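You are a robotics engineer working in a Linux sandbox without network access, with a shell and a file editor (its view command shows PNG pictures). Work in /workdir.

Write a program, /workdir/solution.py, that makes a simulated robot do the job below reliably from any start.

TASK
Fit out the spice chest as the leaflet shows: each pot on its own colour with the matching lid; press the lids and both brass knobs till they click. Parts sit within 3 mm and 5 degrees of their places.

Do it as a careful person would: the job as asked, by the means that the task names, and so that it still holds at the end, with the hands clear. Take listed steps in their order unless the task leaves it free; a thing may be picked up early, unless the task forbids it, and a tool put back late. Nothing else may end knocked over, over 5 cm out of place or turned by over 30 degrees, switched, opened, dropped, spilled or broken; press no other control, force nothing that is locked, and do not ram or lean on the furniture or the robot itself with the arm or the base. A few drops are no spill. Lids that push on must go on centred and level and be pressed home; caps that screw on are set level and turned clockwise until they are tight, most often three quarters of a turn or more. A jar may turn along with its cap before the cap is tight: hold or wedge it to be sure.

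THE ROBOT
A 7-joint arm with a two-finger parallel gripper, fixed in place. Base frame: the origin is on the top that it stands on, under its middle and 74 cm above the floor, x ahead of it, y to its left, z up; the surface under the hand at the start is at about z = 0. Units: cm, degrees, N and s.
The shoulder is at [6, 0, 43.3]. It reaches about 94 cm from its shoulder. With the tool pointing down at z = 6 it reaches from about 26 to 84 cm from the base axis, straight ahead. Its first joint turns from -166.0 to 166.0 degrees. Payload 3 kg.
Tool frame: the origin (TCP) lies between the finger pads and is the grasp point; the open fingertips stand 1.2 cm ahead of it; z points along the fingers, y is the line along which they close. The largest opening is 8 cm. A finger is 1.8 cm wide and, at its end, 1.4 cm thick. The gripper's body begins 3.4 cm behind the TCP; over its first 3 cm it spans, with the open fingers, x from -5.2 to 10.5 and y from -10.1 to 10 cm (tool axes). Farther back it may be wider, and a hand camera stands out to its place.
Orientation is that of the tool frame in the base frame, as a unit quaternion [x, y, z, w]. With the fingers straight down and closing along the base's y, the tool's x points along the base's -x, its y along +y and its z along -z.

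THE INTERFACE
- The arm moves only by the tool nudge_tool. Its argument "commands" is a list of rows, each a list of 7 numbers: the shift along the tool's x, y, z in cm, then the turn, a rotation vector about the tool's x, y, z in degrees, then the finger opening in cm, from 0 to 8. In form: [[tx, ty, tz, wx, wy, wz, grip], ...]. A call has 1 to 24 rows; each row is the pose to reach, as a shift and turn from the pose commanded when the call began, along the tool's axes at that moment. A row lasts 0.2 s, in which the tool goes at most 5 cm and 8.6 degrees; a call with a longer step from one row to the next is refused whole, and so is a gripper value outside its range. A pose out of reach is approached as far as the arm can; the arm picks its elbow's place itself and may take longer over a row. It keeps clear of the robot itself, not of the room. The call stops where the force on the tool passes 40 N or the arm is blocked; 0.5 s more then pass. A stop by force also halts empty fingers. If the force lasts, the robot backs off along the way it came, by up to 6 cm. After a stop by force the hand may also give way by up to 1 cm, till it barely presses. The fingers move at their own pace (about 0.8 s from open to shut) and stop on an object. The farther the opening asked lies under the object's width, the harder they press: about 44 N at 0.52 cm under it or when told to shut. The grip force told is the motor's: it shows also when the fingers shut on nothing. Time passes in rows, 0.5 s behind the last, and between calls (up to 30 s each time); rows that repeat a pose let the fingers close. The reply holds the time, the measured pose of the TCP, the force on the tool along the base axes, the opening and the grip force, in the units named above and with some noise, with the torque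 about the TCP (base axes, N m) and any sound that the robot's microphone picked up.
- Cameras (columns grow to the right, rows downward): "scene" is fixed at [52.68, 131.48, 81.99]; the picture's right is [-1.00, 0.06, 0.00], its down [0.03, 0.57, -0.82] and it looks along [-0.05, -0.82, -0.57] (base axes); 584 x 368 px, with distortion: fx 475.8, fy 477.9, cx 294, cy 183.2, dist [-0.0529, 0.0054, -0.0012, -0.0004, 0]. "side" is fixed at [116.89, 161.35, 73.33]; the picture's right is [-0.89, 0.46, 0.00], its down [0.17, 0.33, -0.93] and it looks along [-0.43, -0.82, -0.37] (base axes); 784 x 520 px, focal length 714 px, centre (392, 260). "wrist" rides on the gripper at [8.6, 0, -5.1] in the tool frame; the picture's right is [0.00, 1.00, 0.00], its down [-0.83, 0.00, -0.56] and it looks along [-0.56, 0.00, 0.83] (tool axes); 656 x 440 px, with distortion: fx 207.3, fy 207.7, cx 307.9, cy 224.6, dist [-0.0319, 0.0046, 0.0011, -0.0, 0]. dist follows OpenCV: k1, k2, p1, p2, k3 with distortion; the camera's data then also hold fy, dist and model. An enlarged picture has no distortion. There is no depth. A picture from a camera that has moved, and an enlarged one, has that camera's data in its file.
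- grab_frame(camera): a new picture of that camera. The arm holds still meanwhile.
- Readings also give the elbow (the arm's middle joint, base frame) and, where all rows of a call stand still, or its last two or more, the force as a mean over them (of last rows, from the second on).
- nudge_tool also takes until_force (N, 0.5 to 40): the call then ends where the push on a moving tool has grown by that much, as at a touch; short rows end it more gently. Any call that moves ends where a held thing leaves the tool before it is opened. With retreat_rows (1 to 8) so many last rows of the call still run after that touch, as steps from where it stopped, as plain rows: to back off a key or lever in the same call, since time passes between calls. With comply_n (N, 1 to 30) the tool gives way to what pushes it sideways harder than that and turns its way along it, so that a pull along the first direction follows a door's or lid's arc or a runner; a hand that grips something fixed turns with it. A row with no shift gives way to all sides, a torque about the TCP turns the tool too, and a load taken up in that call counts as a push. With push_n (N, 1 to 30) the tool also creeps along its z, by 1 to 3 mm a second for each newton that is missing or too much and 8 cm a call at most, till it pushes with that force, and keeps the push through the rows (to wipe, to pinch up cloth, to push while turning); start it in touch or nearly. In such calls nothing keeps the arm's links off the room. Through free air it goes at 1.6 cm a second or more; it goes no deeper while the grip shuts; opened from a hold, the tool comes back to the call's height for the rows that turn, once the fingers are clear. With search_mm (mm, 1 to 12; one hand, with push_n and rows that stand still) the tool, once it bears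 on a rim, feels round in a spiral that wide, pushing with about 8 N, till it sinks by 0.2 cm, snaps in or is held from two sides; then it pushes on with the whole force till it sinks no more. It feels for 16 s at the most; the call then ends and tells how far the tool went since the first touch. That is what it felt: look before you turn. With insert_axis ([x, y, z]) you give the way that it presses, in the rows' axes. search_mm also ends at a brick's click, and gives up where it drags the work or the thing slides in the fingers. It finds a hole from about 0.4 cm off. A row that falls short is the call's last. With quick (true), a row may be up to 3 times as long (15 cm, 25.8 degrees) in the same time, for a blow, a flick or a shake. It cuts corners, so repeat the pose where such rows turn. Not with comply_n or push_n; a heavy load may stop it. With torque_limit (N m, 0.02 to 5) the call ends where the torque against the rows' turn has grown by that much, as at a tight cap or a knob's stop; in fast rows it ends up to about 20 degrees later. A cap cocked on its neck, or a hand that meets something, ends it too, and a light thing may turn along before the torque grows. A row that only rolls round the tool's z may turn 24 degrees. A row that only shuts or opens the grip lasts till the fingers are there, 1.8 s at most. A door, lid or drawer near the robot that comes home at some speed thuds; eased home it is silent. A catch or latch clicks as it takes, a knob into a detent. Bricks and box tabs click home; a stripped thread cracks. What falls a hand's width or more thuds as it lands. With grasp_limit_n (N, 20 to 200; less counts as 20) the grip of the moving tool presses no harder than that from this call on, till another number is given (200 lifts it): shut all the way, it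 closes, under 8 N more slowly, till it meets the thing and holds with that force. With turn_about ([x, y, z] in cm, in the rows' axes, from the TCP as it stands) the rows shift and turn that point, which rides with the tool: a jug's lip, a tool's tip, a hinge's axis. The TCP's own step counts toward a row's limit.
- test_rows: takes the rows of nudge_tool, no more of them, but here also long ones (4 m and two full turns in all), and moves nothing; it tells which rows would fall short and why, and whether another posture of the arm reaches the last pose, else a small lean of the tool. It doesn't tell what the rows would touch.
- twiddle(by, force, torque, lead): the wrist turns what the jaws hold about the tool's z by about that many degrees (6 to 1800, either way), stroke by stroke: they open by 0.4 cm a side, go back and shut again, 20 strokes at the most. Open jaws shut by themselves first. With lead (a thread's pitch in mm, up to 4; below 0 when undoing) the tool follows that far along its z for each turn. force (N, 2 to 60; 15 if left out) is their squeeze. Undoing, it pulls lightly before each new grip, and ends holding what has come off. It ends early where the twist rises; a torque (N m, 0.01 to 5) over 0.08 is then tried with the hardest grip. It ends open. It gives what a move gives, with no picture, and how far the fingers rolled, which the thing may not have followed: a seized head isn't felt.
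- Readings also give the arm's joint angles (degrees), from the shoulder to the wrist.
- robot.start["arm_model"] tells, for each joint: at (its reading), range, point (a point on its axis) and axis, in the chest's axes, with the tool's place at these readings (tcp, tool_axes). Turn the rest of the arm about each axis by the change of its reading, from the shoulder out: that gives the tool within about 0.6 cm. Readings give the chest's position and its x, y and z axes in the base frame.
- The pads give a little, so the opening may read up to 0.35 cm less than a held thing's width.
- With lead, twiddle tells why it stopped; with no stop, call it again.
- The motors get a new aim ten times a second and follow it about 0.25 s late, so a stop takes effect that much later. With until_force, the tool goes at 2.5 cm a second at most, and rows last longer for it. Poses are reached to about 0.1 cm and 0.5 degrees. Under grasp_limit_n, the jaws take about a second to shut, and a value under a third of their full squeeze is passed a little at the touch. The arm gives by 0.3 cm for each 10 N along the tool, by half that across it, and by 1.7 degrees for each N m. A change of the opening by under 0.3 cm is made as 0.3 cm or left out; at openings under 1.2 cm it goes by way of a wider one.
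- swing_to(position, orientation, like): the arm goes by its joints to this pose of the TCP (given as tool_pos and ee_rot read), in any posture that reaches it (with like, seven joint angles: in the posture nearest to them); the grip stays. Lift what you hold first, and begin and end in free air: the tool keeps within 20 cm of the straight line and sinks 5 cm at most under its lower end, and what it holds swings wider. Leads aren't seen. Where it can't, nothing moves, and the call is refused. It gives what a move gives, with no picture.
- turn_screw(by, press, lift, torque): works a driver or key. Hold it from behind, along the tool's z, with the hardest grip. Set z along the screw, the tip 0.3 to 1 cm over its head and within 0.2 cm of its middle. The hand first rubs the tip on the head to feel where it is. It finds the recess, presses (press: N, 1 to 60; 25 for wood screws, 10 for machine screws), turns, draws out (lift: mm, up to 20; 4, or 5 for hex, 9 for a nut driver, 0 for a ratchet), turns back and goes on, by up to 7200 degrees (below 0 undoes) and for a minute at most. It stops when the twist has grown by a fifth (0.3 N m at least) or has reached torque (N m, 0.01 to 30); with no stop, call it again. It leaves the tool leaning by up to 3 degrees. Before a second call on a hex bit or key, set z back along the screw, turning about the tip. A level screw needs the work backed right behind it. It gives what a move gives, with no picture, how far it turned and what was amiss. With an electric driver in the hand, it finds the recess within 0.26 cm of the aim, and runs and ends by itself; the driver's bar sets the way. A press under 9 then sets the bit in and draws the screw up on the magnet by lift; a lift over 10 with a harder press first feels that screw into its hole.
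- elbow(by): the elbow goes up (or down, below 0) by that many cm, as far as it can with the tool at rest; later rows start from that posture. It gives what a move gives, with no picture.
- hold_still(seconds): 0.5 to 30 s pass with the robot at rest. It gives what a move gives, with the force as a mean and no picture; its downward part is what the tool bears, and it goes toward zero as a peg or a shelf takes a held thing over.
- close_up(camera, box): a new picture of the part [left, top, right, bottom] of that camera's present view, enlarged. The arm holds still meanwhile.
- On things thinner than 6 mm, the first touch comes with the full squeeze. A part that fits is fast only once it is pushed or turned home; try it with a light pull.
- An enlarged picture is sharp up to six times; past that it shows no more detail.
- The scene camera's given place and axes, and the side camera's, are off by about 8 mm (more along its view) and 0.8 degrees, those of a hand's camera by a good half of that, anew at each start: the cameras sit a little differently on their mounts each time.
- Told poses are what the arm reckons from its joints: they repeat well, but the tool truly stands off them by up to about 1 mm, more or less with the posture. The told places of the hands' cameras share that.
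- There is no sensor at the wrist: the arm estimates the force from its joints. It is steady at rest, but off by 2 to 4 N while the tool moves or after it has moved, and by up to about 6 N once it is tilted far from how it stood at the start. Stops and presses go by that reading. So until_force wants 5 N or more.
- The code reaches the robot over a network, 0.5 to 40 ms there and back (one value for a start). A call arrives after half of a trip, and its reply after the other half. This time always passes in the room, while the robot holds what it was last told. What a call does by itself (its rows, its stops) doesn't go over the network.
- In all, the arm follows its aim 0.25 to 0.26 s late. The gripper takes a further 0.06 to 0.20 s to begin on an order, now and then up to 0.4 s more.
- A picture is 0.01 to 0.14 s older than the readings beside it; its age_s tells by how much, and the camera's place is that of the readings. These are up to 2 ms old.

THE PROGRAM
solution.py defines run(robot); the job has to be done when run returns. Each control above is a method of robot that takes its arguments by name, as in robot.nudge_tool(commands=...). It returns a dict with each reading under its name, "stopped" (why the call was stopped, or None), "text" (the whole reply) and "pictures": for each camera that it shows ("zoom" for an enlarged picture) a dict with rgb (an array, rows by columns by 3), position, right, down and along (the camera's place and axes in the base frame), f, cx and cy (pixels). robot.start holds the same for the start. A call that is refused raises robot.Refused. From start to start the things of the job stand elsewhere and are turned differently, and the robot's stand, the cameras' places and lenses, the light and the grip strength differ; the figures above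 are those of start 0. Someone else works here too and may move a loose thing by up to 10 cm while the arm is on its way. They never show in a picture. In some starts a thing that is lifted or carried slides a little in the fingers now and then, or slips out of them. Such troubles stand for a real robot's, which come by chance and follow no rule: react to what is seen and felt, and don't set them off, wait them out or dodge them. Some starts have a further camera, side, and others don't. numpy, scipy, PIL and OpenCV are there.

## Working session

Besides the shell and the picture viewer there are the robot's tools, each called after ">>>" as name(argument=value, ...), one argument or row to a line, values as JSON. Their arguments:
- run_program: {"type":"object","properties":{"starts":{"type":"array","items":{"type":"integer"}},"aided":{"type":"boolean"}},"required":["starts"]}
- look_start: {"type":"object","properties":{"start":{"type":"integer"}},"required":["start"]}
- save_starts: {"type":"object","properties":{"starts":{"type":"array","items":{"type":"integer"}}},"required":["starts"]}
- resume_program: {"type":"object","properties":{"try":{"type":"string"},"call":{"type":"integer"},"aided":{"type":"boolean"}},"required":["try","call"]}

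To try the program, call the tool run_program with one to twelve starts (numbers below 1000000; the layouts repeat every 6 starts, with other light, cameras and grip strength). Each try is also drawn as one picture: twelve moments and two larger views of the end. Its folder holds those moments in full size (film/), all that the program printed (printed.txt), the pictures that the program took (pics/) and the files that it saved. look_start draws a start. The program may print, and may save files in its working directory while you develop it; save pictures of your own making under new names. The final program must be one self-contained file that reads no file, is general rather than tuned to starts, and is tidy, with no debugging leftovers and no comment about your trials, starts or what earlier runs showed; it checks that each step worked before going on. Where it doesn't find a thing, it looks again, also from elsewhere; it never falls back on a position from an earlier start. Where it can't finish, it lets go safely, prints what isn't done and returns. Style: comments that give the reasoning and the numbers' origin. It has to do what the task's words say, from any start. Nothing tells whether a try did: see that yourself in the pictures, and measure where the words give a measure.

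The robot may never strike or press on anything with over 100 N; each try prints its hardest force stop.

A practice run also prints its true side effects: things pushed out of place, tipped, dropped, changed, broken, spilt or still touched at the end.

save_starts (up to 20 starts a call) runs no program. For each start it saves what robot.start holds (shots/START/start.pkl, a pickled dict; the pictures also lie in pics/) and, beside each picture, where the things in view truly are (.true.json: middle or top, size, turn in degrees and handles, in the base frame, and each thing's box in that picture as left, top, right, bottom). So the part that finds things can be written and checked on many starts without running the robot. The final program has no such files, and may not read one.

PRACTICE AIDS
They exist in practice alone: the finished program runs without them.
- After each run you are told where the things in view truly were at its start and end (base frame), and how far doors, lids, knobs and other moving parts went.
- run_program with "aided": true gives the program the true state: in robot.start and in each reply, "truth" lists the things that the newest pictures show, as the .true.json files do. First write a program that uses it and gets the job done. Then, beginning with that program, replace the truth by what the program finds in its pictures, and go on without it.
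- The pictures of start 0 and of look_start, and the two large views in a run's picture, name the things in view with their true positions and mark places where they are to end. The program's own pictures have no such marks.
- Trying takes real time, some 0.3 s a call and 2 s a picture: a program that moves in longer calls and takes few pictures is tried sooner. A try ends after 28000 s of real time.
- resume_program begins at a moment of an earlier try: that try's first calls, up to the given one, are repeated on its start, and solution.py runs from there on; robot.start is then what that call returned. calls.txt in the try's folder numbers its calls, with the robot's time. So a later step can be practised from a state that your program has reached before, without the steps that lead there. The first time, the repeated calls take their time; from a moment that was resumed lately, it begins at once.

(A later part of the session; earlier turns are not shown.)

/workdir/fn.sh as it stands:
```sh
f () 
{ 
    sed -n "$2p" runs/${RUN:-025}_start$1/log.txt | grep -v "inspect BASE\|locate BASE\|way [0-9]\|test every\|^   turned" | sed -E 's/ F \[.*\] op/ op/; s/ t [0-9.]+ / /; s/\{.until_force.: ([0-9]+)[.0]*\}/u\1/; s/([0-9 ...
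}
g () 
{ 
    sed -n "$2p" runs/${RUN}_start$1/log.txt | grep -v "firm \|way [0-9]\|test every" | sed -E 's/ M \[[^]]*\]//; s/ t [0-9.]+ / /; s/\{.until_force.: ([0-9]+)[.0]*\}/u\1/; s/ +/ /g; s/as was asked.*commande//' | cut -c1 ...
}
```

>>> run_program(
  starts=[58,64,65,66,67,68,69,70,71,72,73,74],
)

```text
start 58: the program ran to its end; ended at 1106 s after 697 calls; force stops 0; side effects: none; picture: runs/039_start58/film.png
truly, at the start (base frame, cm): teak chest base middle [48.8, 20.3, 3.0], turned -135.0 degrees; long divider middle [42.1, -13.3, 2.1], turned -145.0 degrees; short divider middle [37.5, -6.7, 2.1], turned -145.0 degrees; short divider middle [39.8, -10.0, 2.1], turned -145.0 degrees; brown spice pot middle [77.8, 45.0, 2.5], turned -119.0 degrees; red spice pot middle [73.4, 36.2, 2.5], turned -104.0 degrees; yellow spice pot middle [53.2, 41.7, 2.5], turned -144.0 degrees; green spice pot middle [59.4, 37.9, 2.5], turned -135.0 degrees; black spice pot middle [67.0, 41.4, 2.5], turned -138.0 degrees; chest cover middle [63.3, 10.5, 3.9], turned -139.0 degrees; white spice pot middle [64.1, 50.7, 2.5], turned -134.0 degrees; red pot lid middle [18.6, 14.1, 1.1], turned -167.0 degrees; brown pot lid middle [35.6, 26.7, 1.1], turned -168.0 degrees; white pot lid middle [32.6, 0.2, 1.1], turned -131.0 degrees; green pot lid middle [24.9, 3.1, 1.1], turned -113.0 degrees; black pot lid middle [39.3, 4.2, 1.1], turned -132.0 degrees
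truly, at the end (base frame, cm): teak chest base middle [48.8, 20.3, 3.0], turned -135.0 degrees; long divider middle [48.8, 20.3, 3.6], turned -135.0 degrees; short divider middle [51.1, 22.6, 3.6], turned -45.0 degrees; short divider middle [46.5, 18.0, 3.6], turned -45.0 degrees; brown spice pot middle [46.6, 13.4, 4.5], turned 61.0 degrees; red spice pot middle [55.7, 22.6, 4.5], turned -134.0 degrees; yellow spice pot middle [51.1, 18.0, 4.5], turned 155.0 degrees; green spice pot middle [46.6, 22.8, 4.5], turned -120.0 degrees; black spice pot middle [42.0, 18.2, 4.5], turned -79.0 degrees; chest cover middle [48.8, 20.3, 8.1], turned -135.0 degrees; white spice pot middle [51.2, 27.3, 4.5], turned -133.0 degrees; red pot lid middle [55.7, 22.6, 7.5], turned -167.0 degrees; brown pot lid middle [46.6, 13.4, 7.5], turned -79.0 degrees; white pot lid middle [51.2, 27.3, 7.5], turned -85.0 degrees; green pot lid middle [46.6, 22.8, 7.5], turned -83.0 degrees; black pot lid middle [42.0, 18.2, 7.5], turned -131.0 degrees
The spice chest is fitted out.

start 64: the program ran to its end; ended at 1083 s after 685 calls; force stops 0; side effects: none; picture: runs/039_start64/film.png
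truly, at the start (base frame, cm): teak chest base middle [48.8, 20.3, 3.0], turned -135.0 degrees; long divider middle [42.1, -13.3, 2.1], turned -145.0 degrees; short divider middle [37.5, -6.7, 2.1], turned -145.0 degrees; short divider middle [39.8, -10.0, 2.1], turned -145.0 degrees; brown spice pot middle [77.8, 45.1, 2.5], turned -119.0 degrees; red spice pot middle [73.4, 36.3, 2.5], turned -104.0 degrees; yellow spice pot middle [53.1, 41.7, 2.5], turned -144.0 degrees; green spice pot middle [59.4, 38.0, 2.5], turned -135.0 degrees; black spice pot middle [67.0, 41.4, 2.5], turned -138.0 degrees; chest cover middle [63.3, 10.5, 3.9], turned -139.0 degrees; white spice pot middle [64.1, 50.7, 2.5], turned -133.0 degrees; red pot lid middle [18.6, 14.1, 1.1], turned -167.0 degrees; brown pot lid middle [35.6, 26.8, 1.1], turned -168.0 degrees; white pot lid middle [32.6, 0.2, 1.1], turned -130.0 degrees; green pot lid middle [24.9, 3.2, 1.1], turned -113.0 degrees; black pot lid middle [39.3, 4.2, 1.1], turned -132.0 degrees
truly, at the end (base frame, cm): teak chest base middle [48.6, 20.4, 3.0], turned -136.0 degrees; long divider middle [48.6, 20.5, 3.6], turned -136.0 degrees; short divider middle [51.0, 22.7, 3.6], turned -46.0 degrees; short divider middle [46.2, 18.2, 3.6], turned -46.0 degrees; brown spice pot middle [46.3, 13.6, 4.5], turned 60.0 degrees; red spice pot middle [55.5, 22.6, 4.5], turned -134.0 degrees; yellow spice pot middle [50.9, 18.3, 4.5], turned 155.0 degrees; green spice pot middle [46.5, 22.8, 4.5], turned -120.0 degrees; black spice pot middle [41.6, 18.3, 4.5], turned -79.0 degrees; chest cover middle [48.6, 20.4, 8.1], turned -136.0 degrees; white spice pot middle [51.1, 27.4, 4.5], turned -134.0 degrees; red pot lid middle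 [55.5, 22.6, 7.5], turned -167.0 degrees; brown pot lid middle [46.3, 13.6, 7.5], turned -79.0 degrees; white pot lid middle [51.1, 27.4, 7.5], turned -86.0 degrees; green pot lid middle [46.5, 22.8, 7.5], turned -84.0 degrees; black pot lid middle [41.6, 18.3, 7.5], turned -147.0 degrees
The spice chest is fitted out.

start 65: the program ran to its end; ended at 1158 s after 723 calls; force stops 0; side effects: none; picture: runs/039_start65/film.png
truly, at the start (base frame, cm): teak chest base middle [50.2, -18.6, 3.0], turned 172.0 degrees; long divider middle [21.8, -40.3, 2.1], turned -176.0 degrees; short divider middle [21.2, -32.4, 2.1], turned -176.0 degrees; short divider middle [21.5, -36.3, 2.1], turned -176.0 degrees; brown spice pot middle [82.3, -26.1, 2.5], turned 176.0 degrees; red spice pot middle [76.1, -35.4, 2.5], turned -160.0 degrees; yellow spice pot middle [69.5, -8.9, 2.5], turned -171.0 degrees; green spice pot middle [72.5, -24.1, 2.5], turned 179.0 degrees; black spice pot middle [78.5, -11.7, 2.5], turned -160.0 degrees; chest cover middle [54.4, -38.8, 3.9], turned 171.0 degrees; white spice pot middle [86.9, -5.5, 2.5], turned -176.0 degrees; red pot lid middle [23.1, -7.7, 1.1], turned -169.0 degrees; brown pot lid middle [38.4, -3.2, 1.1], turned -143.0 degrees; white pot lid middle [22.6, -25.3, 1.1], turned -164.0 degrees; green pot lid middle [22.9, -15.9, 1.1], turned 164.0 degrees; black pot lid middle [29.8, -22.9, 1.1], turned 180.0 degrees
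truly, at the end (base frame, cm): teak chest base middle [50.2, -18.6, 3.0], turned 172.0 degrees; long divider middle [50.2, -18.6, 3.6], turned 172.0 degrees; short divider middle [47.0, -18.1, 3.6], turned -98.0 degrees; short divider middle [53.4, -19.1, 3.6], turned -98.0 degrees; brown spice pot middle [43.3, -21.0, 4.5], turned 19.0 degrees; red spice pot middle [56.2, -22.6, 4.5], turned -109.0 degrees; yellow spice pot middle [49.9, -21.9, 4.5], turned 152.0 degrees; green spice pot middle [50.7, -15.4, 4.5], turned -158.0 degrees; black spice pot middle [44.2, -14.4, 4.5], turned -108.0 degrees; chest cover middle [50.2, -18.6, 8.1], turned 172.0 degrees; white spice pot middle [57.2, -16.3, 4.5], turned 72.0 degrees; red pot lid middle [56.2, -22.6, 7.5], turned -176.0 degrees; brown pot lid middle [43.3, -21.0, 7.5], turned -147.0 degrees; white pot lid middle [57.2, -16.3, 7.5], turned -112.0 degrees; green pot lid middle [50.7, -15.4, 7.5], turned -159.0 degrees; black pot lid middle [44.2, -14.4, 7.5], turned 169.0 degrees
red pot: it slipped out of the fingers
The spice chest is fitted out.

start 66: the program ran to its end; ended at 1577 s after 966 calls; force stops 0; side effects: none; picture: runs/039_start66/film.png
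truly, at the start (base frame, cm): teak chest base middle [50.6, 21.3, 3.0], turned -138.0 degrees; long divider middle [49.4, -14.1, 2.1], turned -144.0 degrees; short divider middle [44.7, -7.6, 2.1], turned -144.0 degrees; short divider middle [47.0, -10.8, 2.1], turned -144.0 degrees; brown spice pot middle [83.3, 31.0, 2.5], turned -164.0 degrees; red spice pot middle [76.9, 23.7, 2.5], turned -171.0 degrees; yellow spice pot middle [59.3, 40.9, 2.5], turned -132.0 degrees; green spice pot middle [68.7, 30.7, 2.5], turned -132.0 degrees; black spice pot middle [67.2, 43.1, 2.5], turned -133.0 degrees; chest cover middle [63.6, 7.5, 3.9], turned -134.0 degrees; white spice pot middle [57.6, 54.1, 2.5], turned -165.0 degrees; red pot lid middle [21.1, 0.2, 1.1], turned -111.0 degrees; brown pot lid middle [29.5, 23.9, 1.1], turned -163.0 degrees; white pot lid middle [30.0, -2.4, 1.1], turned -136.0 degrees; green pot lid middle [26.7, 6.8, 1.1], turned -140.0 degrees; black pot lid middle [37.3, 5.7, 1.1], turned -169.0 degrees
truly, at the end (base frame, cm): teak chest base middle [50.6, 21.3, 3.0], turned -138.0 degrees; long divider middle [50.5, 21.3, 3.6], turned -138.0 degrees; short divider middle [52.9, 23.5, 3.6], turned -48.0 degrees; short divider middle [48.2, 19.1, 3.6], turned -48.0 degrees; brown spice pot middle [47.9, 14.6, 4.5], turned 43.0 degrees; red spice pot middle [57.6, 23.2, 4.5], turned 171.0 degrees; yellow spice pot middle [52.8, 19.0, 4.5], turned -165.0 degrees; green spice pot middle [48.3, 23.9, 4.5], turned -106.0 degrees; black spice pot middle [43.5, 19.3, 4.5], turned -91.0 degrees; chest cover middle [50.7, 21.3, 8.1], turned -138.0 degrees; white spice pot middle [53.2, 28.1, 4.5], turned -169.0 degrees; red pot lid middle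 [57.6, 23.2, 7.5], turned -99.0 degrees; brown pot lid middle [47.9, 14.6, 7.5], turned -151.0 degrees; white pot lid middle [53.2, 28.1, 7.5], turned -94.0 degrees; green pot lid middle [48.3, 23.9, 7.5], turned -113.0 degrees; black pot lid middle [43.5, 19.3, 7.5], turned -158.0 degrees
long divider: it has slid in the fingers
second knob: it slipped out of the fingers
second knob: things aren't as they were last seen
Not done: second knob

start 67: the program ran to its end; ended at 977 s after 620 calls; force stops 0; side effects: none; picture: runs/039_start67/film.png
truly, at the start (base frame, cm): teak chest base middle [40.4, -20.5, 3.0], turned -179.0 degrees; long divider middle [21.1, -41.3, 2.1], turned -178.0 degrees; short divider middle [20.7, -33.3, 2.1], turned -178.0 degrees; short divider middle [20.9, -37.3, 2.1], turned -178.0 degrees; brown spice pot middle [78.9, -31.6, 2.5], turned -164.0 degrees; red spice pot middle [69.9, -31.3, 2.5], turned -166.0 degrees; yellow spice pot middle [56.0, -3.0, 2.5], turned -161.0 degrees; green spice pot middle [60.8, -16.1, 2.5], turned 178.0 degrees; black spice pot middle [68.7, -9.9, 2.5], turned -179.0 degrees; chest cover middle [50.7, -38.2, 3.9], turned 180.0 degrees; white spice pot middle [79.6, -15.2, 2.5], turned 153.0 degrees; red pot lid middle [17.1, -6.3, 1.1], turned -171.0 degrees; brown pot lid middle [28.5, -5.9, 1.1], turned 174.0 degrees; white pot lid middle [10.6, -27.4, 1.1], turned -167.0 degrees; green pot lid middle [17.7, -14.6, 1.1], turned -143.0 degrees; black pot lid middle [20.8, -23.9, 1.1], turned -174.0 degrees
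truly, at the end (base frame, cm): teak chest base middle [40.5, -20.4, 3.0], turned -179.0 degrees; long divider middle [40.4, -20.5, 3.6], turned -179.0 degrees; short divider middle [37.2, -20.6, 3.6], turned 91.0 degrees; short divider middle [43.7, -20.3, 3.6], turned -89.0 degrees; brown spice pot middle [34.2, -23.9, 4.5], turned 18.0 degrees; red spice pot middle [47.1, -23.6, 4.5], turned -180.0 degrees; yellow spice pot middle [40.7, -23.7, 4.5], turned 154.0 degrees; green spice pot middle [40.5, -17.1, 4.5], turned -167.0 degrees; black spice pot middle [33.9, -17.3, 4.5], turned 123.0 degrees; chest cover middle [40.5, -20.4, 8.1], turned -179.0 degrees; white spice pot middle [47.0, -17.0, 4.5], turned 169.0 degrees; red pot lid middle [47.1, -23.6, 7.5], turned 160.0 degrees; brown pot lid middle [34.2, -23.9, 7.5], turned 160.0 degrees; white pot lid middle [47.0, -17.0, 7.5], turned -106.0 degrees; green pot lid middle [40.5, -17.1, 7.5], turned -112.0 degrees; black pot lid middle [33.9, -17.3, 7.5], turned 172.0 degrees
The spice chest is fitted out.

start 68: the program ran to its end; ended at 1122 s after 707 calls; force stops 0; side effects: none; picture: runs/039_start68/film.png
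truly, at the start (base frame, cm): teak chest base middle [49.7, 20.6, 3.0], turned -141.0 degrees; long divider middle [42.4, -12.4, 2.1], turned -148.0 degrees; short divider middle [38.2, -5.6, 2.1], turned -148.0 degrees; short divider middle [40.3, -9.0, 2.1], turned -148.0 degrees; brown spice pot middle [79.6, 41.7, 2.5], turned -165.0 degrees; red spice pot middle [76.7, 25.5, 2.5], turned -120.0 degrees; yellow spice pot middle [60.1, 39.8, 2.5], turned -133.0 degrees; green spice pot middle [64.1, 33.3, 2.5], turned -148.0 degrees; black spice pot middle [53.0, 47.9, 2.5], turned -105.0 degrees; chest cover middle [64.9, 7.9, 3.9], turned -137.0 degrees; white spice pot middle [61.2, 54.8, 2.5], turned -130.0 degrees; red pot lid middle [19.4, 0.3, 1.1], turned -148.0 degrees; brown pot lid middle [31.9, 26.0, 1.1], turned -164.0 degrees; white pot lid middle [33.4, -0.2, 1.1], turned -124.0 degrees; green pot lid middle [20.1, 11.2, 1.1], turned -170.0 degrees; black pot lid middle [36.9, 6.3, 1.1], turned -131.0 degrees
truly, at the end (base frame, cm): teak chest base middle [49.7, 20.6, 3.0], turned -141.0 degrees; long divider middle [49.7, 20.6, 3.6], turned -141.0 degrees; short divider middle [52.3, 22.6, 3.6], turned -51.0 degrees; short divider middle [47.2, 18.6, 3.6], turned -51.0 degrees; brown spice pot middle [46.8, 13.9, 4.5], turned 10.0 degrees; red spice pot middle [56.9, 22.3, 4.5], turned -140.0 degrees; yellow spice pot middle [51.8, 18.1, 4.5], turned 177.0 degrees; green spice pot middle [47.8, 23.2, 4.5], turned -59.0 degrees; black spice pot middle [42.6, 19.2, 4.5], turned -66.0 degrees; chest cover middle [49.7, 20.7, 8.1], turned -141.0 degrees; white spice pot middle [52.8, 27.4, 4.5], turned -136.0 degrees; red pot lid middle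 [56.9, 22.3, 7.5], turned -123.0 degrees; brown pot lid middle [46.8, 13.9, 7.5], turned -80.0 degrees; white pot lid middle [52.8, 27.4, 7.5], turned -85.0 degrees; green pot lid middle [47.8, 23.2, 7.5], turned -161.0 degrees; black pot lid middle [42.6, 19.2, 7.5], turned -123.0 degrees
green pot: it slipped out of the fingers
The spice chest is fitted out.

start 69: the program ran to its end; ended at 1446 s after 881 calls; force stops 0; side effects: none; picture: runs/039_start69/film.png
truly, at the start (base frame, cm): teak chest base middle [48.1, 20.8, 3.0], turned -139.0 degrees; long divider middle [41.9, -13.7, 2.1], turned -136.0 degrees; short divider middle [36.3, -7.9, 2.1], turned -136.0 degrees; short divider middle [39.1, -10.8, 2.1], turned -136.0 degrees; brown spice pot middle [82.6, 31.8, 2.5], turned -140.0 degrees; red spice pot middle [70.9, 38.0, 2.5], turned -140.0 degrees; yellow spice pot middle [47.2, 38.0, 2.5], turned -134.0 degrees; green spice pot middle [61.4, 37.5, 2.5], turned -125.0 degrees; black spice pot middle [56.8, 49.2, 2.5], turned -113.0 degrees; chest cover middle [65.3, 7.7, 3.9], turned -133.0 degrees; white spice pot middle [72.2, 54.4, 2.5], turned -159.0 degrees; red pot lid middle [20.4, -1.9, 1.1], turned -111.0 degrees; brown pot lid middle [30.8, 11.2, 1.1], turned -125.0 degrees; white pot lid middle [33.6, 0.0, 1.1], turned -136.0 degrees; green pot lid middle [27.2, 21.6, 1.1], turned -156.0 degrees; black pot lid middle [38.7, 4.4, 1.1], turned -135.0 degrees
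truly, at the end (base frame, cm): teak chest base middle [48.1, 20.8, 3.0], turned -139.0 degrees; long divider middle [48.1, 20.9, 3.6], turned -139.0 degrees; short divider middle [50.6, 23.0, 3.6], turned -48.0 degrees; short divider middle [45.7, 18.7, 3.6], turned -49.0 degrees; brown spice pot middle [45.5, 14.2, 4.5], turned 52.0 degrees; red spice pot middle [55.2, 22.8, 4.5], turned -174.0 degrees; yellow spice pot middle [50.4, 18.5, 4.5], turned -177.0 degrees; green spice pot middle [46.0, 23.3, 4.5], turned -113.0 degrees; black spice pot middle [41.1, 19.0, 4.5], turned -71.0 degrees; chest cover middle [48.1, 20.9, 8.1], turned -139.0 degrees; white spice pot middle [51.0, 27.7, 4.5], turned 17.0 degrees; red pot lid middle [55.2, 22.8, 7.5], turned -70.0 degrees; brown pot lid middle [45.5, 14.2, 7.5], turned -143.0 degrees; white pot lid middle [51.0, 27.7, 7.5], turned -95.0 degrees; green pot lid middle [46.0, 23.3, 7.5], turned -51.0 degrees; black pot lid middle [41.1, 19.0, 7.5], turned -153.0 degrees
second short divider: it has slid in the fingers
yellow pot: things aren't as they were last seen
white pot: it slipped out of the fingers
green lid: it slipped out of the fingers
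second knob: the fingers can't get round it
The spice chest is fitted out.

start 70: the program ran to its end; ended at 1198 s after 766 calls; force stops 0; side effects: none; picture: runs/039_start70/film.png
truly, at the start (base frame, cm): teak chest base middle [48.8, 20.3, 3.0], turned -135.0 degrees; long divider middle [42.1, -13.3, 2.1], turned -145.0 degrees; short divider middle [37.5, -6.7, 2.1], turned -145.0 degrees; short divider middle [39.8, -10.0, 2.1], turned -145.0 degrees; brown spice pot middle [77.8, 45.0, 2.5], turned -119.0 degrees; red spice pot middle [73.4, 36.2, 2.5], turned -104.0 degrees; yellow spice pot middle [53.2, 41.7, 2.5], turned -144.0 degrees; green spice pot middle [59.4, 37.9, 2.5], turned -135.0 degrees; black spice pot middle [67.0, 41.4, 2.5], turned -138.0 degrees; chest cover middle [63.3, 10.5, 3.9], turned -139.0 degrees; white spice pot middle [64.1, 50.7, 2.5], turned -134.0 degrees; red pot lid middle [18.6, 14.1, 1.1], turned -167.0 degrees; brown pot lid middle [35.6, 26.7, 1.1], turned -168.0 degrees; white pot lid middle [32.6, 0.2, 1.1], turned -131.0 degrees; green pot lid middle [24.9, 3.1, 1.1], turned -113.0 degrees; black pot lid middle [39.3, 4.2, 1.1], turned -132.0 degrees
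truly, at the end (base frame, cm): teak chest base middle [48.8, 20.3, 3.0], turned -135.0 degrees; long divider middle [48.8, 20.4, 3.6], turned -135.0 degrees; short divider middle [51.1, 22.7, 3.6], turned -45.0 degrees; short divider middle [46.5, 18.1, 3.6], turned -45.0 degrees; brown spice pot middle [46.6, 13.5, 4.5], turned 61.0 degrees; red spice pot middle [55.8, 22.7, 4.5], turned -134.0 degrees; yellow spice pot middle [51.1, 18.1, 4.5], turned 171.0 degrees; green spice pot middle [46.5, 22.8, 4.5], turned -120.0 degrees; black spice pot middle [41.9, 18.1, 4.5], turned -79.0 degrees; chest cover middle [48.7, 20.4, 8.1], turned -135.0 degrees; white spice pot middle [51.1, 27.3, 4.5], turned -134.0 degrees; red pot lid middle [55.8, 22.7, 7.5], turned -166.0 degrees; brown pot lid middle [46.6, 13.5, 7.5], turned -79.0 degrees; white pot lid middle [51.1, 27.3, 7.5], turned -86.0 degrees; green pot lid middle [46.5, 22.8, 7.5], turned -83.0 degrees; black pot lid middle [41.9, 18.1, 7.5], turned -131.0 degrees
long divider: it has slid in the fingers
The spice chest is fitted out.

start 71: the program ran to its end; ended at 1112 s after 715 calls; force stops 1, the hardest at 41 N; side effects: none; picture: runs/039_start71/film.png
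truly, at the start (base frame, cm): teak chest base middle [50.2, -18.6, 3.0], turned 172.0 degrees; long divider middle [21.8, -40.3, 2.1], turned -176.0 degrees; short divider middle [21.2, -32.4, 2.1], turned -176.0 degrees; short divider middle [21.5, -36.3, 2.1], turned -176.0 degrees; brown spice pot middle [82.3, -26.1, 2.5], turned 176.0 degrees; red spice pot middle [76.1, -35.4, 2.5], turned -160.0 degrees; yellow spice pot middle [69.5, -8.9, 2.5], turned -171.0 degrees; green spice pot middle [72.5, -24.1, 2.5], turned 179.0 degrees; black spice pot middle [78.5, -11.7, 2.5], turned -160.0 degrees; chest cover middle [54.4, -38.8, 3.9], turned 171.0 degrees; white spice pot middle [86.9, -5.5, 2.5], turned -176.0 degrees; red pot lid middle [23.1, -7.7, 1.1], turned -169.0 degrees; brown pot lid middle [38.4, -3.2, 1.1], turned -143.0 degrees; white pot lid middle [22.6, -25.3, 1.1], turned -164.0 degrees; green pot lid middle [22.9, -15.9, 1.1], turned 164.0 degrees; black pot lid middle [29.8, -22.9, 1.1], turned 180.0 degrees
truly, at the end (base frame, cm): teak chest base middle [50.2, -18.6, 3.0], turned 172.0 degrees; long divider middle [50.2, -18.6, 3.6], turned 172.0 degrees; short divider middle [47.0, -18.2, 3.6], turned -98.0 degrees; short divider middle [53.4, -19.0, 3.6], turned -98.0 degrees; brown spice pot middle [43.3, -20.9, 4.5], turned 19.0 degrees; red spice pot middle [56.2, -22.8, 4.5], turned 178.0 degrees; yellow spice pot middle [49.9, -21.9, 4.5], turned 151.0 degrees; green spice pot middle [50.7, -15.4, 4.5], turned -156.0 degrees; black spice pot middle [44.3, -14.4, 4.5], turned -107.0 degrees; chest cover middle [50.2, -18.5, 8.1], turned 172.0 degrees; white spice pot middle [57.1, -16.2, 4.5], turned 72.0 degrees; red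 pot lid middle [56.2, -22.8, 7.5], turned -177.0 degrees; brown pot lid middle [43.3, -20.9, 7.5], turned -150.0 degrees; white pot lid middle [57.1, -16.2, 7.5], turned -110.0 degrees; green pot lid middle [50.7, -15.4, 7.5], turned -158.0 degrees; black pot lid middle [44.3, -14.4, 7.5], turned 171.0 degrees
first short divider: it has slid in the fingers
The spice chest is fitted out.

start 72: the program ran to its end; ended at 1202 s after 762 calls; force stops 0; side effects: none; picture: runs/039_start72/film.png
truly, at the start (base frame, cm): teak chest base middle [50.6, 21.3, 3.0], turned -138.0 degrees; long divider middle [49.3, -14.1, 2.1], turned -144.0 degrees; short divider middle [44.7, -7.6, 2.1], turned -144.0 degrees; short divider middle [47.0, -10.9, 2.1], turned -144.0 degrees; brown spice pot middle [83.3, 31.0, 2.5], turned -164.0 degrees; red spice pot middle [76.9, 23.7, 2.5], turned -171.0 degrees; yellow spice pot middle [59.3, 40.9, 2.5], turned -132.0 degrees; green spice pot middle [68.7, 30.7, 2.5], turned -132.0 degrees; black spice pot middle [67.2, 43.1, 2.5], turned -133.0 degrees; chest cover middle [63.6, 7.5, 3.9], turned -134.0 degrees; white spice pot middle [57.6, 54.1, 2.5], turned -165.0 degrees; red pot lid middle [21.1, 0.1, 1.1], turned -111.0 degrees; brown pot lid middle [29.5, 23.9, 1.1], turned -163.0 degrees; white pot lid middle [30.0, -2.5, 1.1], turned -136.0 degrees; green pot lid middle [26.7, 6.8, 1.1], turned -140.0 degrees; black pot lid middle [37.3, 5.7, 1.1], turned -169.0 degrees
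truly, at the end (base frame, cm): teak chest base middle [50.6, 21.3, 3.0], turned -138.0 degrees; long divider middle [50.6, 21.3, 3.6], turned -138.0 degrees; short divider middle [53.0, 23.4, 3.6], turned -48.0 degrees; short divider middle [48.2, 19.1, 3.6], turned -48.0 degrees; brown spice pot middle [48.1, 14.6, 4.5], turned 34.0 degrees; red spice pot middle [57.6, 23.3, 4.5], turned 171.0 degrees; yellow spice pot middle [52.7, 18.8, 4.5], turned -165.0 degrees; green spice pot middle [48.5, 23.7, 4.5], turned -105.0 degrees; black spice pot middle [43.6, 19.4, 4.5], turned -90.0 degrees; chest cover middle [50.6, 21.3, 8.1], turned -138.0 degrees; white spice pot middle [53.3, 28.1, 4.5], turned -168.0 degrees; red pot lid middle [57.6, 23.3, 7.5], turned -83.0 degrees; brown pot lid middle [48.1, 14.6, 7.5], turned -166.0 degrees; white pot lid middle [53.3, 28.1, 7.5], turned -94.0 degrees; green pot lid middle [48.5, 23.7, 7.5], turned -113.0 degrees; black pot lid middle [43.6, 19.4, 7.5], turned -158.0 degrees
cover: it slipped out of the fingers
second knob: it slipped out of the fingers
The spice chest is fitted out.

start 73: the program ran to its end; ended at 991 s after 631 calls; force stops 0; side effects: none; picture: runs/039_start73/film.png
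truly, at the start (base frame, cm): teak chest base middle [40.4, -20.5, 3.0], turned -179.0 degrees; long divider middle [21.1, -41.3, 2.1], turned -178.0 degrees; short divider middle [20.7, -33.3, 2.1], turned -178.0 degrees; short divider middle [20.9, -37.3, 2.1], turned -178.0 degrees; brown spice pot middle [78.9, -31.6, 2.5], turned -164.0 degrees; red spice pot middle [69.9, -31.3, 2.5], turned -166.0 degrees; yellow spice pot middle [56.0, -3.0, 2.5], turned -161.0 degrees; green spice pot middle [60.8, -16.1, 2.5], turned 178.0 degrees; black spice pot middle [68.7, -9.9, 2.5], turned -179.0 degrees; chest cover middle [50.7, -38.2, 3.9], turned 180.0 degrees; white spice pot middle [79.6, -15.2, 2.5], turned 153.0 degrees; red pot lid middle [17.1, -6.3, 1.1], turned -171.0 degrees; brown pot lid middle [28.5, -5.9, 1.1], turned 174.0 degrees; white pot lid middle [10.6, -27.4, 1.1], turned -167.0 degrees; green pot lid middle [17.7, -14.6, 1.1], turned -143.0 degrees; black pot lid middle [20.8, -23.9, 1.1], turned -174.0 degrees
truly, at the end (base frame, cm): teak chest base middle [40.4, -20.4, 3.0], turned -179.0 degrees; long divider middle [40.4, -20.4, 3.6], turned -179.0 degrees; short divider middle [37.2, -20.5, 3.6], turned 91.0 degrees; short divider middle [43.7, -20.4, 3.6], turned -89.0 degrees; brown spice pot middle [34.1, -23.8, 4.5], turned 18.0 degrees; red spice pot middle [47.1, -23.6, 4.5], turned 180.0 degrees; yellow spice pot middle [40.6, -23.8, 4.5], turned 156.0 degrees; green spice pot middle [40.4, -17.1, 4.5], turned -166.0 degrees; black spice pot middle [33.8, -17.2, 4.5], turned 123.0 degrees; chest cover middle [40.4, -20.5, 8.1], turned -179.0 degrees; white spice pot middle [47.0, -17.0, 4.5], turned 168.0 degrees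; red pot lid middle [47.1, -23.6, 7.5], turned 161.0 degrees; brown pot lid middle [34.1, -23.8, 7.5], turned 160.0 degrees; white pot lid middle [47.0, -17.0, 7.5], turned -107.0 degrees; green pot lid middle [40.4, -17.1, 7.5], turned -112.0 degrees; black pot lid middle [33.8, -17.2, 7.5], turned 172.0 degrees
The spice chest is fitted out.

start 74: the program ran to its end; ended at 1118 s after 696 calls; force stops 0; side effects: none; picture: runs/039_start74/film.png
truly, at the start (base frame, cm): teak chest base middle [49.7, 20.6, 3.0], turned -141.0 degrees; long divider middle [42.4, -12.4, 2.1], turned -148.0 degrees; short divider middle [38.2, -5.6, 2.1], turned -148.0 degrees; short divider middle [40.3, -9.0, 2.1], turned -148.0 degrees; brown spice pot middle [79.6, 41.7, 2.5], turned -165.0 degrees; red spice pot middle [76.7, 25.5, 2.5], turned -120.0 degrees; yellow spice pot middle [60.1, 39.8, 2.5], turned -133.0 degrees; green spice pot middle [64.1, 33.3, 2.5], turned -148.0 degrees; black spice pot middle [53.0, 47.9, 2.5], turned -105.0 degrees; chest cover middle [64.9, 7.9, 3.9], turned -137.0 degrees; white spice pot middle [61.2, 54.8, 2.5], turned -130.0 degrees; red pot lid middle [19.4, 0.3, 1.1], turned -148.0 degrees; brown pot lid middle [31.9, 26.0, 1.1], turned -164.0 degrees; white pot lid middle [33.4, -0.2, 1.1], turned -124.0 degrees; green pot lid middle [20.1, 11.2, 1.1], turned -170.0 degrees; black pot lid middle [36.9, 6.3, 1.1], turned -131.0 degrees
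truly, at the end (base frame, cm): teak chest base middle [49.7, 20.6, 3.0], turned -141.0 degrees; long divider middle [49.7, 20.6, 3.6], turned -141.0 degrees; short divider middle [52.3, 22.6, 3.6], turned -51.0 degrees; short divider middle [47.2, 18.5, 3.6], turned -51.0 degrees; brown spice pot middle [46.8, 14.0, 4.5], turned 10.0 degrees; red spice pot middle [56.9, 22.2, 4.5], turned -140.0 degrees; yellow spice pot middle [51.9, 18.1, 4.5], turned 177.0 degrees; green spice pot middle [47.7, 23.2, 4.5], turned -139.0 degrees; black spice pot middle [42.7, 19.1, 4.5], turned -66.0 degrees; chest cover middle [49.8, 20.6, 8.1], turned -141.0 degrees; white spice pot middle [52.8, 27.3, 4.5], turned -135.0 degrees; red pot lid middle [56.9, 22.2, 7.5], turned -124.0 degrees; brown pot lid middle [46.8, 14.0, 7.5], turned -80.0 degrees; white pot lid middle [52.8, 27.3, 7.5], turned -103.0 degrees; green pot lid middle [47.7, 23.2, 7.5], turned -161.0 degrees; black pot lid middle [42.7, 19.1, 7.5], turned -123.0 degrees
yellow lid: things aren't as they were last seen
The spice chest is fitted out.
```

```bash
cd /workdir; export RUN=039; . ./fn.sh; grep -n TROUBLE runs/039_start66/log.txt | cut -c1-110 | head -5; n=$(grep -n "TROUBLE second knob it slipped" runs/039_start66/log.txt | head -1 | cut -d: -f1); f 66 $((n-6)),$((n+62)) 150
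```

```text
61:TROUBLE long divider it has slid in the fingers (50.08 20.79 14.23 y42.1 l-0.3) 0.43
1100:TROUBLE second knob it slipped out of the fingers (34.34 -17.67 8.46 y-30.1 l27.9) 0.0
1135:TROUBLE second knob things aren't as they were last seen (26.58 -22.55 6.21 y-169.6 l49.3) 3.08
1174:TROUBLE second knob things aren't as they were last seen (42.84 42.13 8.50 y85.1 l0.3) 3.08
1187:TROUBLE second knob things aren't as they were last seen (43.17 39.73 8.33 y91.5 l-12.0) 3.08
 fit v379 locate KNOB (31.3 -16.0 0.0 y0.0 t0.0) s0.9 v1.0 d [-0.0 -0.0 0.0 0. -0. 0. ]
 #814 nudge 1 (31.5 -16.0 2.2 y-30.1 l28.0) op 1.6 37.0 
 firm 0.8 0.7 loose 0.9 0.7 v380 
HOLD [ 0.0 0.0 -0.0 -0.0 0.0 -0.01] (31.3 -15.9 0.0 y-0.0 t0.2)
 #816 nudge 5 (34.3 -17.6 8.4 y-30.1 l27.9) op 0.0 28.7 row 5: the held thing left the tool; the com 
 #817 hold_ 0 {'seconds': 1.5} (34.3 -17.6 8.4 y-30.1 l28.0) op 0.0 28.7 
TROUBLE second knob it slipped out of the fingers (34.3 -17.6 8.4 y-30.1 l27.9) 0.0
 #818 nudge 7 (34.3 -17.6 15.4 y-30.1 l28.0) op 0.0 28.2 
 #819 nudge 6 (34.3 -17.6 31.0 y-30.2 l27.9) op 0.0 28.2 
 #820 swing 0 (50.6 21.3 31.0 y25.2 l24.1) op 0.0 28.6 [ 25 13 1 117 0 74 0] 
 fit v381 inspect COVER (50.7 21.3 4.2 y41.7 t0.0) s0.8 v0.8 d [ 0.1 -0.0 0. -0. -0. -0.32]
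 fit v381 inspect COVER (50.7 21.3 4.2 y41.7 t0.0) s0.8 v0.8 d [-0.1 0.1 0. 0. -0. 1.78]
 fit v381 inspect COVER (49.2 19.9 4.2 y41.7 t0.0) s0.5 v0.9 d [ 0.1 0.1 0. -0. 0. 1.78]
 fit v381 inspect COVER (55.7 25.8 4.2 y42.0 t0.0) s0.5 v0.7 d [ 0.0 0.0 0. -0. -0. 2.02]
 fit v382 locate COVER (50.7 21.3 4.2 y41.7 t0.0) s0.8 v0.8 d [-0.0 0. 0. 0. -0. 0.01]
 #823 swing 0 (46.9 -10.6 30.9 y-14.7 l28.0) op 0.0 28.9 [-12 5 -3 129 0 74 0] 
 fit v384 follow_rack RACK (47.0 -10.7 0.0 y35.9 t0.0) s0.7 v1.0 d [ 0.0 -0. 0. -0. -0. 0.41]
 fit v384 follow_rack RACK (47.0 -10.7 0.0 y35.9 t0.0) s0.7 v1.0 d [ 0.0 0. 0. -0. -0. 0.99]
 fit v384 follow_rack RACK (44.6 -7.4 0.0 y36.0 t0.0) s0.5 v1.0 d [ 0.1 0. 0. -0. -0. -1.46]
 fit v384 follow_rack RACK (49.3 -13.9 0.0 y35.9 t0.0) s0.5 v0.9 d [-0. -0. 0. 0. -0. -1.51]
 fit v384 follow_rack RACK (46.9 -10.7 0.0 y45.1 t0.0) s0.3 v1.0 d [-0. -0.0 0. 0. -0. 0.15]
 fit v384 follow_rack RACK (47.2 -11.1 0.0 y26.4 t0.0) s0.3 v1.0 d [0.0 0.0 0. 0. 0. 1.46]
 fit v384 follow_rack RACK (49.0 -14.0 0.0 y28.4 t0.0) s0.2 v1.0 d [-0.1 0.0 0. 0. -0. 0.95]
 fit v384 follow_rack RACK (44.9 -7.3 0.0 y26.8 t0.0) s0.2 v1.0 d [-0.0 0.0 0. -0. -0. -0.65]
 fit v384 follow_rack RACK (44.6 -7.7 0.0 y47.7 t0.0) s0.2 v1.0 d [ 0.0 -0.0 0. 0. -0. 0.21]
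RACK v384 (47.0 -10.7 0.0 y35.9 t0.0) 0.7 [ 0.0 -0. 0. -0. -0. 0.41]
 #826 swing 0 (38.2 -20.0 31.0 y-31.7 l30.1) op 0.0 28.3 [-21 -1 -11 136 0 74 0] 
 same v387 0.7 turned 0.7 lead 0.0 free (32.2 -22.1 -4.0 h10 e-2 t92) rest (32.3 -21.6 0.9 h10 e-0 t90) 0.60
FALLEN (32.3 -21.6 0.9 h10 e-0 t90) s0.6 v1.00
 same v392 0.7 turned 0.7 lead 0.0 free (32.0 -22.1 -3.7 h-170 e4 t86) rest (32.3 -21.6 0.9 h-170 e0 t90) 0.63
FALLEN (32.3 -21.6 0.9 h-170 e0 t90) s0.6 v1.00
 #842 swing 0 (32.2 -27.4 31.0 y-46.1 l29.8) op 0.0 28.5 [-28 -1 -19 136 0 74 0] 
 same v401 0.7 turned 0.6 lead 0.0 free (32.3 -21.5 0.7 h-170 e-7 t97) rest (32.2 -21.5 0.9 h-169 e0 t90) 0.58
FALLEN (32.3 -21.5 0.7 h-170 e-7 t97) s0.7 v1.00
PLAN second knob (33.1 -21.3 0.8 y-169.6 l-82.7) 20.8 (42.8 42.3 0.2 y-120.0 t15.0) (43.2 42.9 1.7 y-120.0 l-33.0) (31.7 -21.5 1.6 y-169.6 l49.3)
 #846 nudge 1 (32.2 -27.4 31.0 y-46.1 l29.8) op 3.0 0.1 
 #847 swing 0 (26.5 -22.5 6.2 y-169.6 l49.3) op 3.0 0.1 [-68 33 1 154 108 50 -8] 
 fit v403 review KNOB (33.1 -21.4 0.8 y-170.2 l-82.7) s0.4 v1.0 d [-0.0 0.0 0.0 0.6 0. 0.08]
 same v404 0.6 turned 0.6 lead 0.0 free (32.0 -21.6 1.4 h-170 e-9 t99) rest (31.8 -21.6 0.9 h-170 e-0 t90) 0.53
 same v405 0.6 turned 0.6 lead 0.0 free (32.2 -21.5 1.1 h-170 e-19 t109) rest (32.1 -21.5 0.9 h-170 e-0 t90) 0.53
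TROUBLE second knob things aren't as they were last seen (26.5 -22.5 6.2 y-169.6 l49.3) 3.08
 #851 nudge 9 (26.5 -22.5 30.9 y-169.6 l49.1) op 3.0 0.0 
 #852 elbow 0 {'by': 40} (26.5 -22.5 30.9 y-169.5 l49.3) op 3.0 0.1 {'out of reach, approached as far as the arm can': 'row 1'}
 #853 swing 0 (50.8 21.3 31.0 y25.4 l23.9) op 3.0 0.0 [ 22 13 3 117 -1 74 1] 
 fit v406 inspect COVER (50.9 21.3 4.2 y42.0 t0.0) s0.8 v0.9 d [ 0.1 -0.1 0. -0. -0. 0.22]
 fit v406 inspect COVER (50.9 21.3 4.2 y42.0 t0.0) s0.8 v0.9 d [ 0.1 -0.1 0. -0. -0. -0.49]
 fit v406 inspect COVER (49.4 19.9 4.2 y41.8 t0.0) s0.5 v0.9 d [ 0.2 0.0 0. 0. -0. 1.89]
 fit v406 inspect COVER (57.7 27.4 4.2 y42.0 t0.0) s0.4 v0.7 d [ 0.1 0.0 0. 0. -0. 2.06]
 fit v407 locate COVER (50.6 21.3 4.2 y41.8 t0.0) s0.8 v0.9 d [-0.1 0.1 0. 0. -0. -0.19]
PLAN second knob (33.0 -21.3 1.3 y-169.8 l-71.2) 26.6 (42.9 42.5 0.3 y-90.0 t25.0) (43.0 43.3 1.8 y-103.6 l-35.5) (31.7 -21.6 2.3 y-164.9 l47.4)
 #856 nudge 1 (50.8 21.2 30.9 y25.4 l24.0) op 3.0 0.1 
 #857 swing 0 (47.6 -5.9 17.2 y-68.1 l44.7) op 3.0 0.2 [-24 23 2 133 43 62 8] 
 #858 swing 0 (26.8 -24.1 6.7 y-164.9 l47.5) op 3.0 0.1 [-69 33 1 148 86 50 16] 
 same v409 0.6 turned 0.6 lead 0.0 free (32.3 -21.3 0.8 h-170 e-18 t108) rest (32.1 -21.5 0.9 h-169 e-0 t90) 0.50
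 #862 nudge 16 u12 (31.8 -21.5 2.2 y-165.5 l46.5) op 3.0 0.1 
 fit v410 locate KNOB (32.9 -21.3 1.1 y-170.8 l-72.1) s0.4 v1.0 d [-0.1 0.1 0.1 0.8 0. 0.27]
 #864 nudge 1 (31.7 -21.5 2.2 y-165.3 l46.5) op 1.7 36.5 
 #865 nudge 5 (27.0 -23.9 6.8 y-165.1 l46.5) op 1.7 36.7 
 #866 swing 0 (30.9 -28.3 21.9 y-165.0 l46.4) op 1.7 37.3 [-64 5 -2 153 70 54 46] 
 #867 swing 0 (53.1 3.0 22.2 y56.5 l-9.8) op 1.7 37.0 [ -6 23 -1 122 31 70 -78] 
 #868 swing 0 (42.9 43.3 21.9 y-104.0 l-35.6) op 1.7 37.6 [ 50 40 3 89 -10 86 -201] 
 #869 swing 0 (43.0 43.3 9.0 y-104.0 l-35.6) op 1.7 37.3 [ 50 55 3 85 -11 76 -199] 
 #870 nudge 24 u9 (43.0 43.3 4.2 y-103.9 l-35.6) op 1.7 37.2 
 #871 nudge 1 u9 (43.0 43.3 4.1 y-103.9 l-35.6) op 1.7 37.4 
 #872 nudge 24 u9 (43.0 43.3 2.4 y-103.9 l-35.6) op 1.7 36.9 
```

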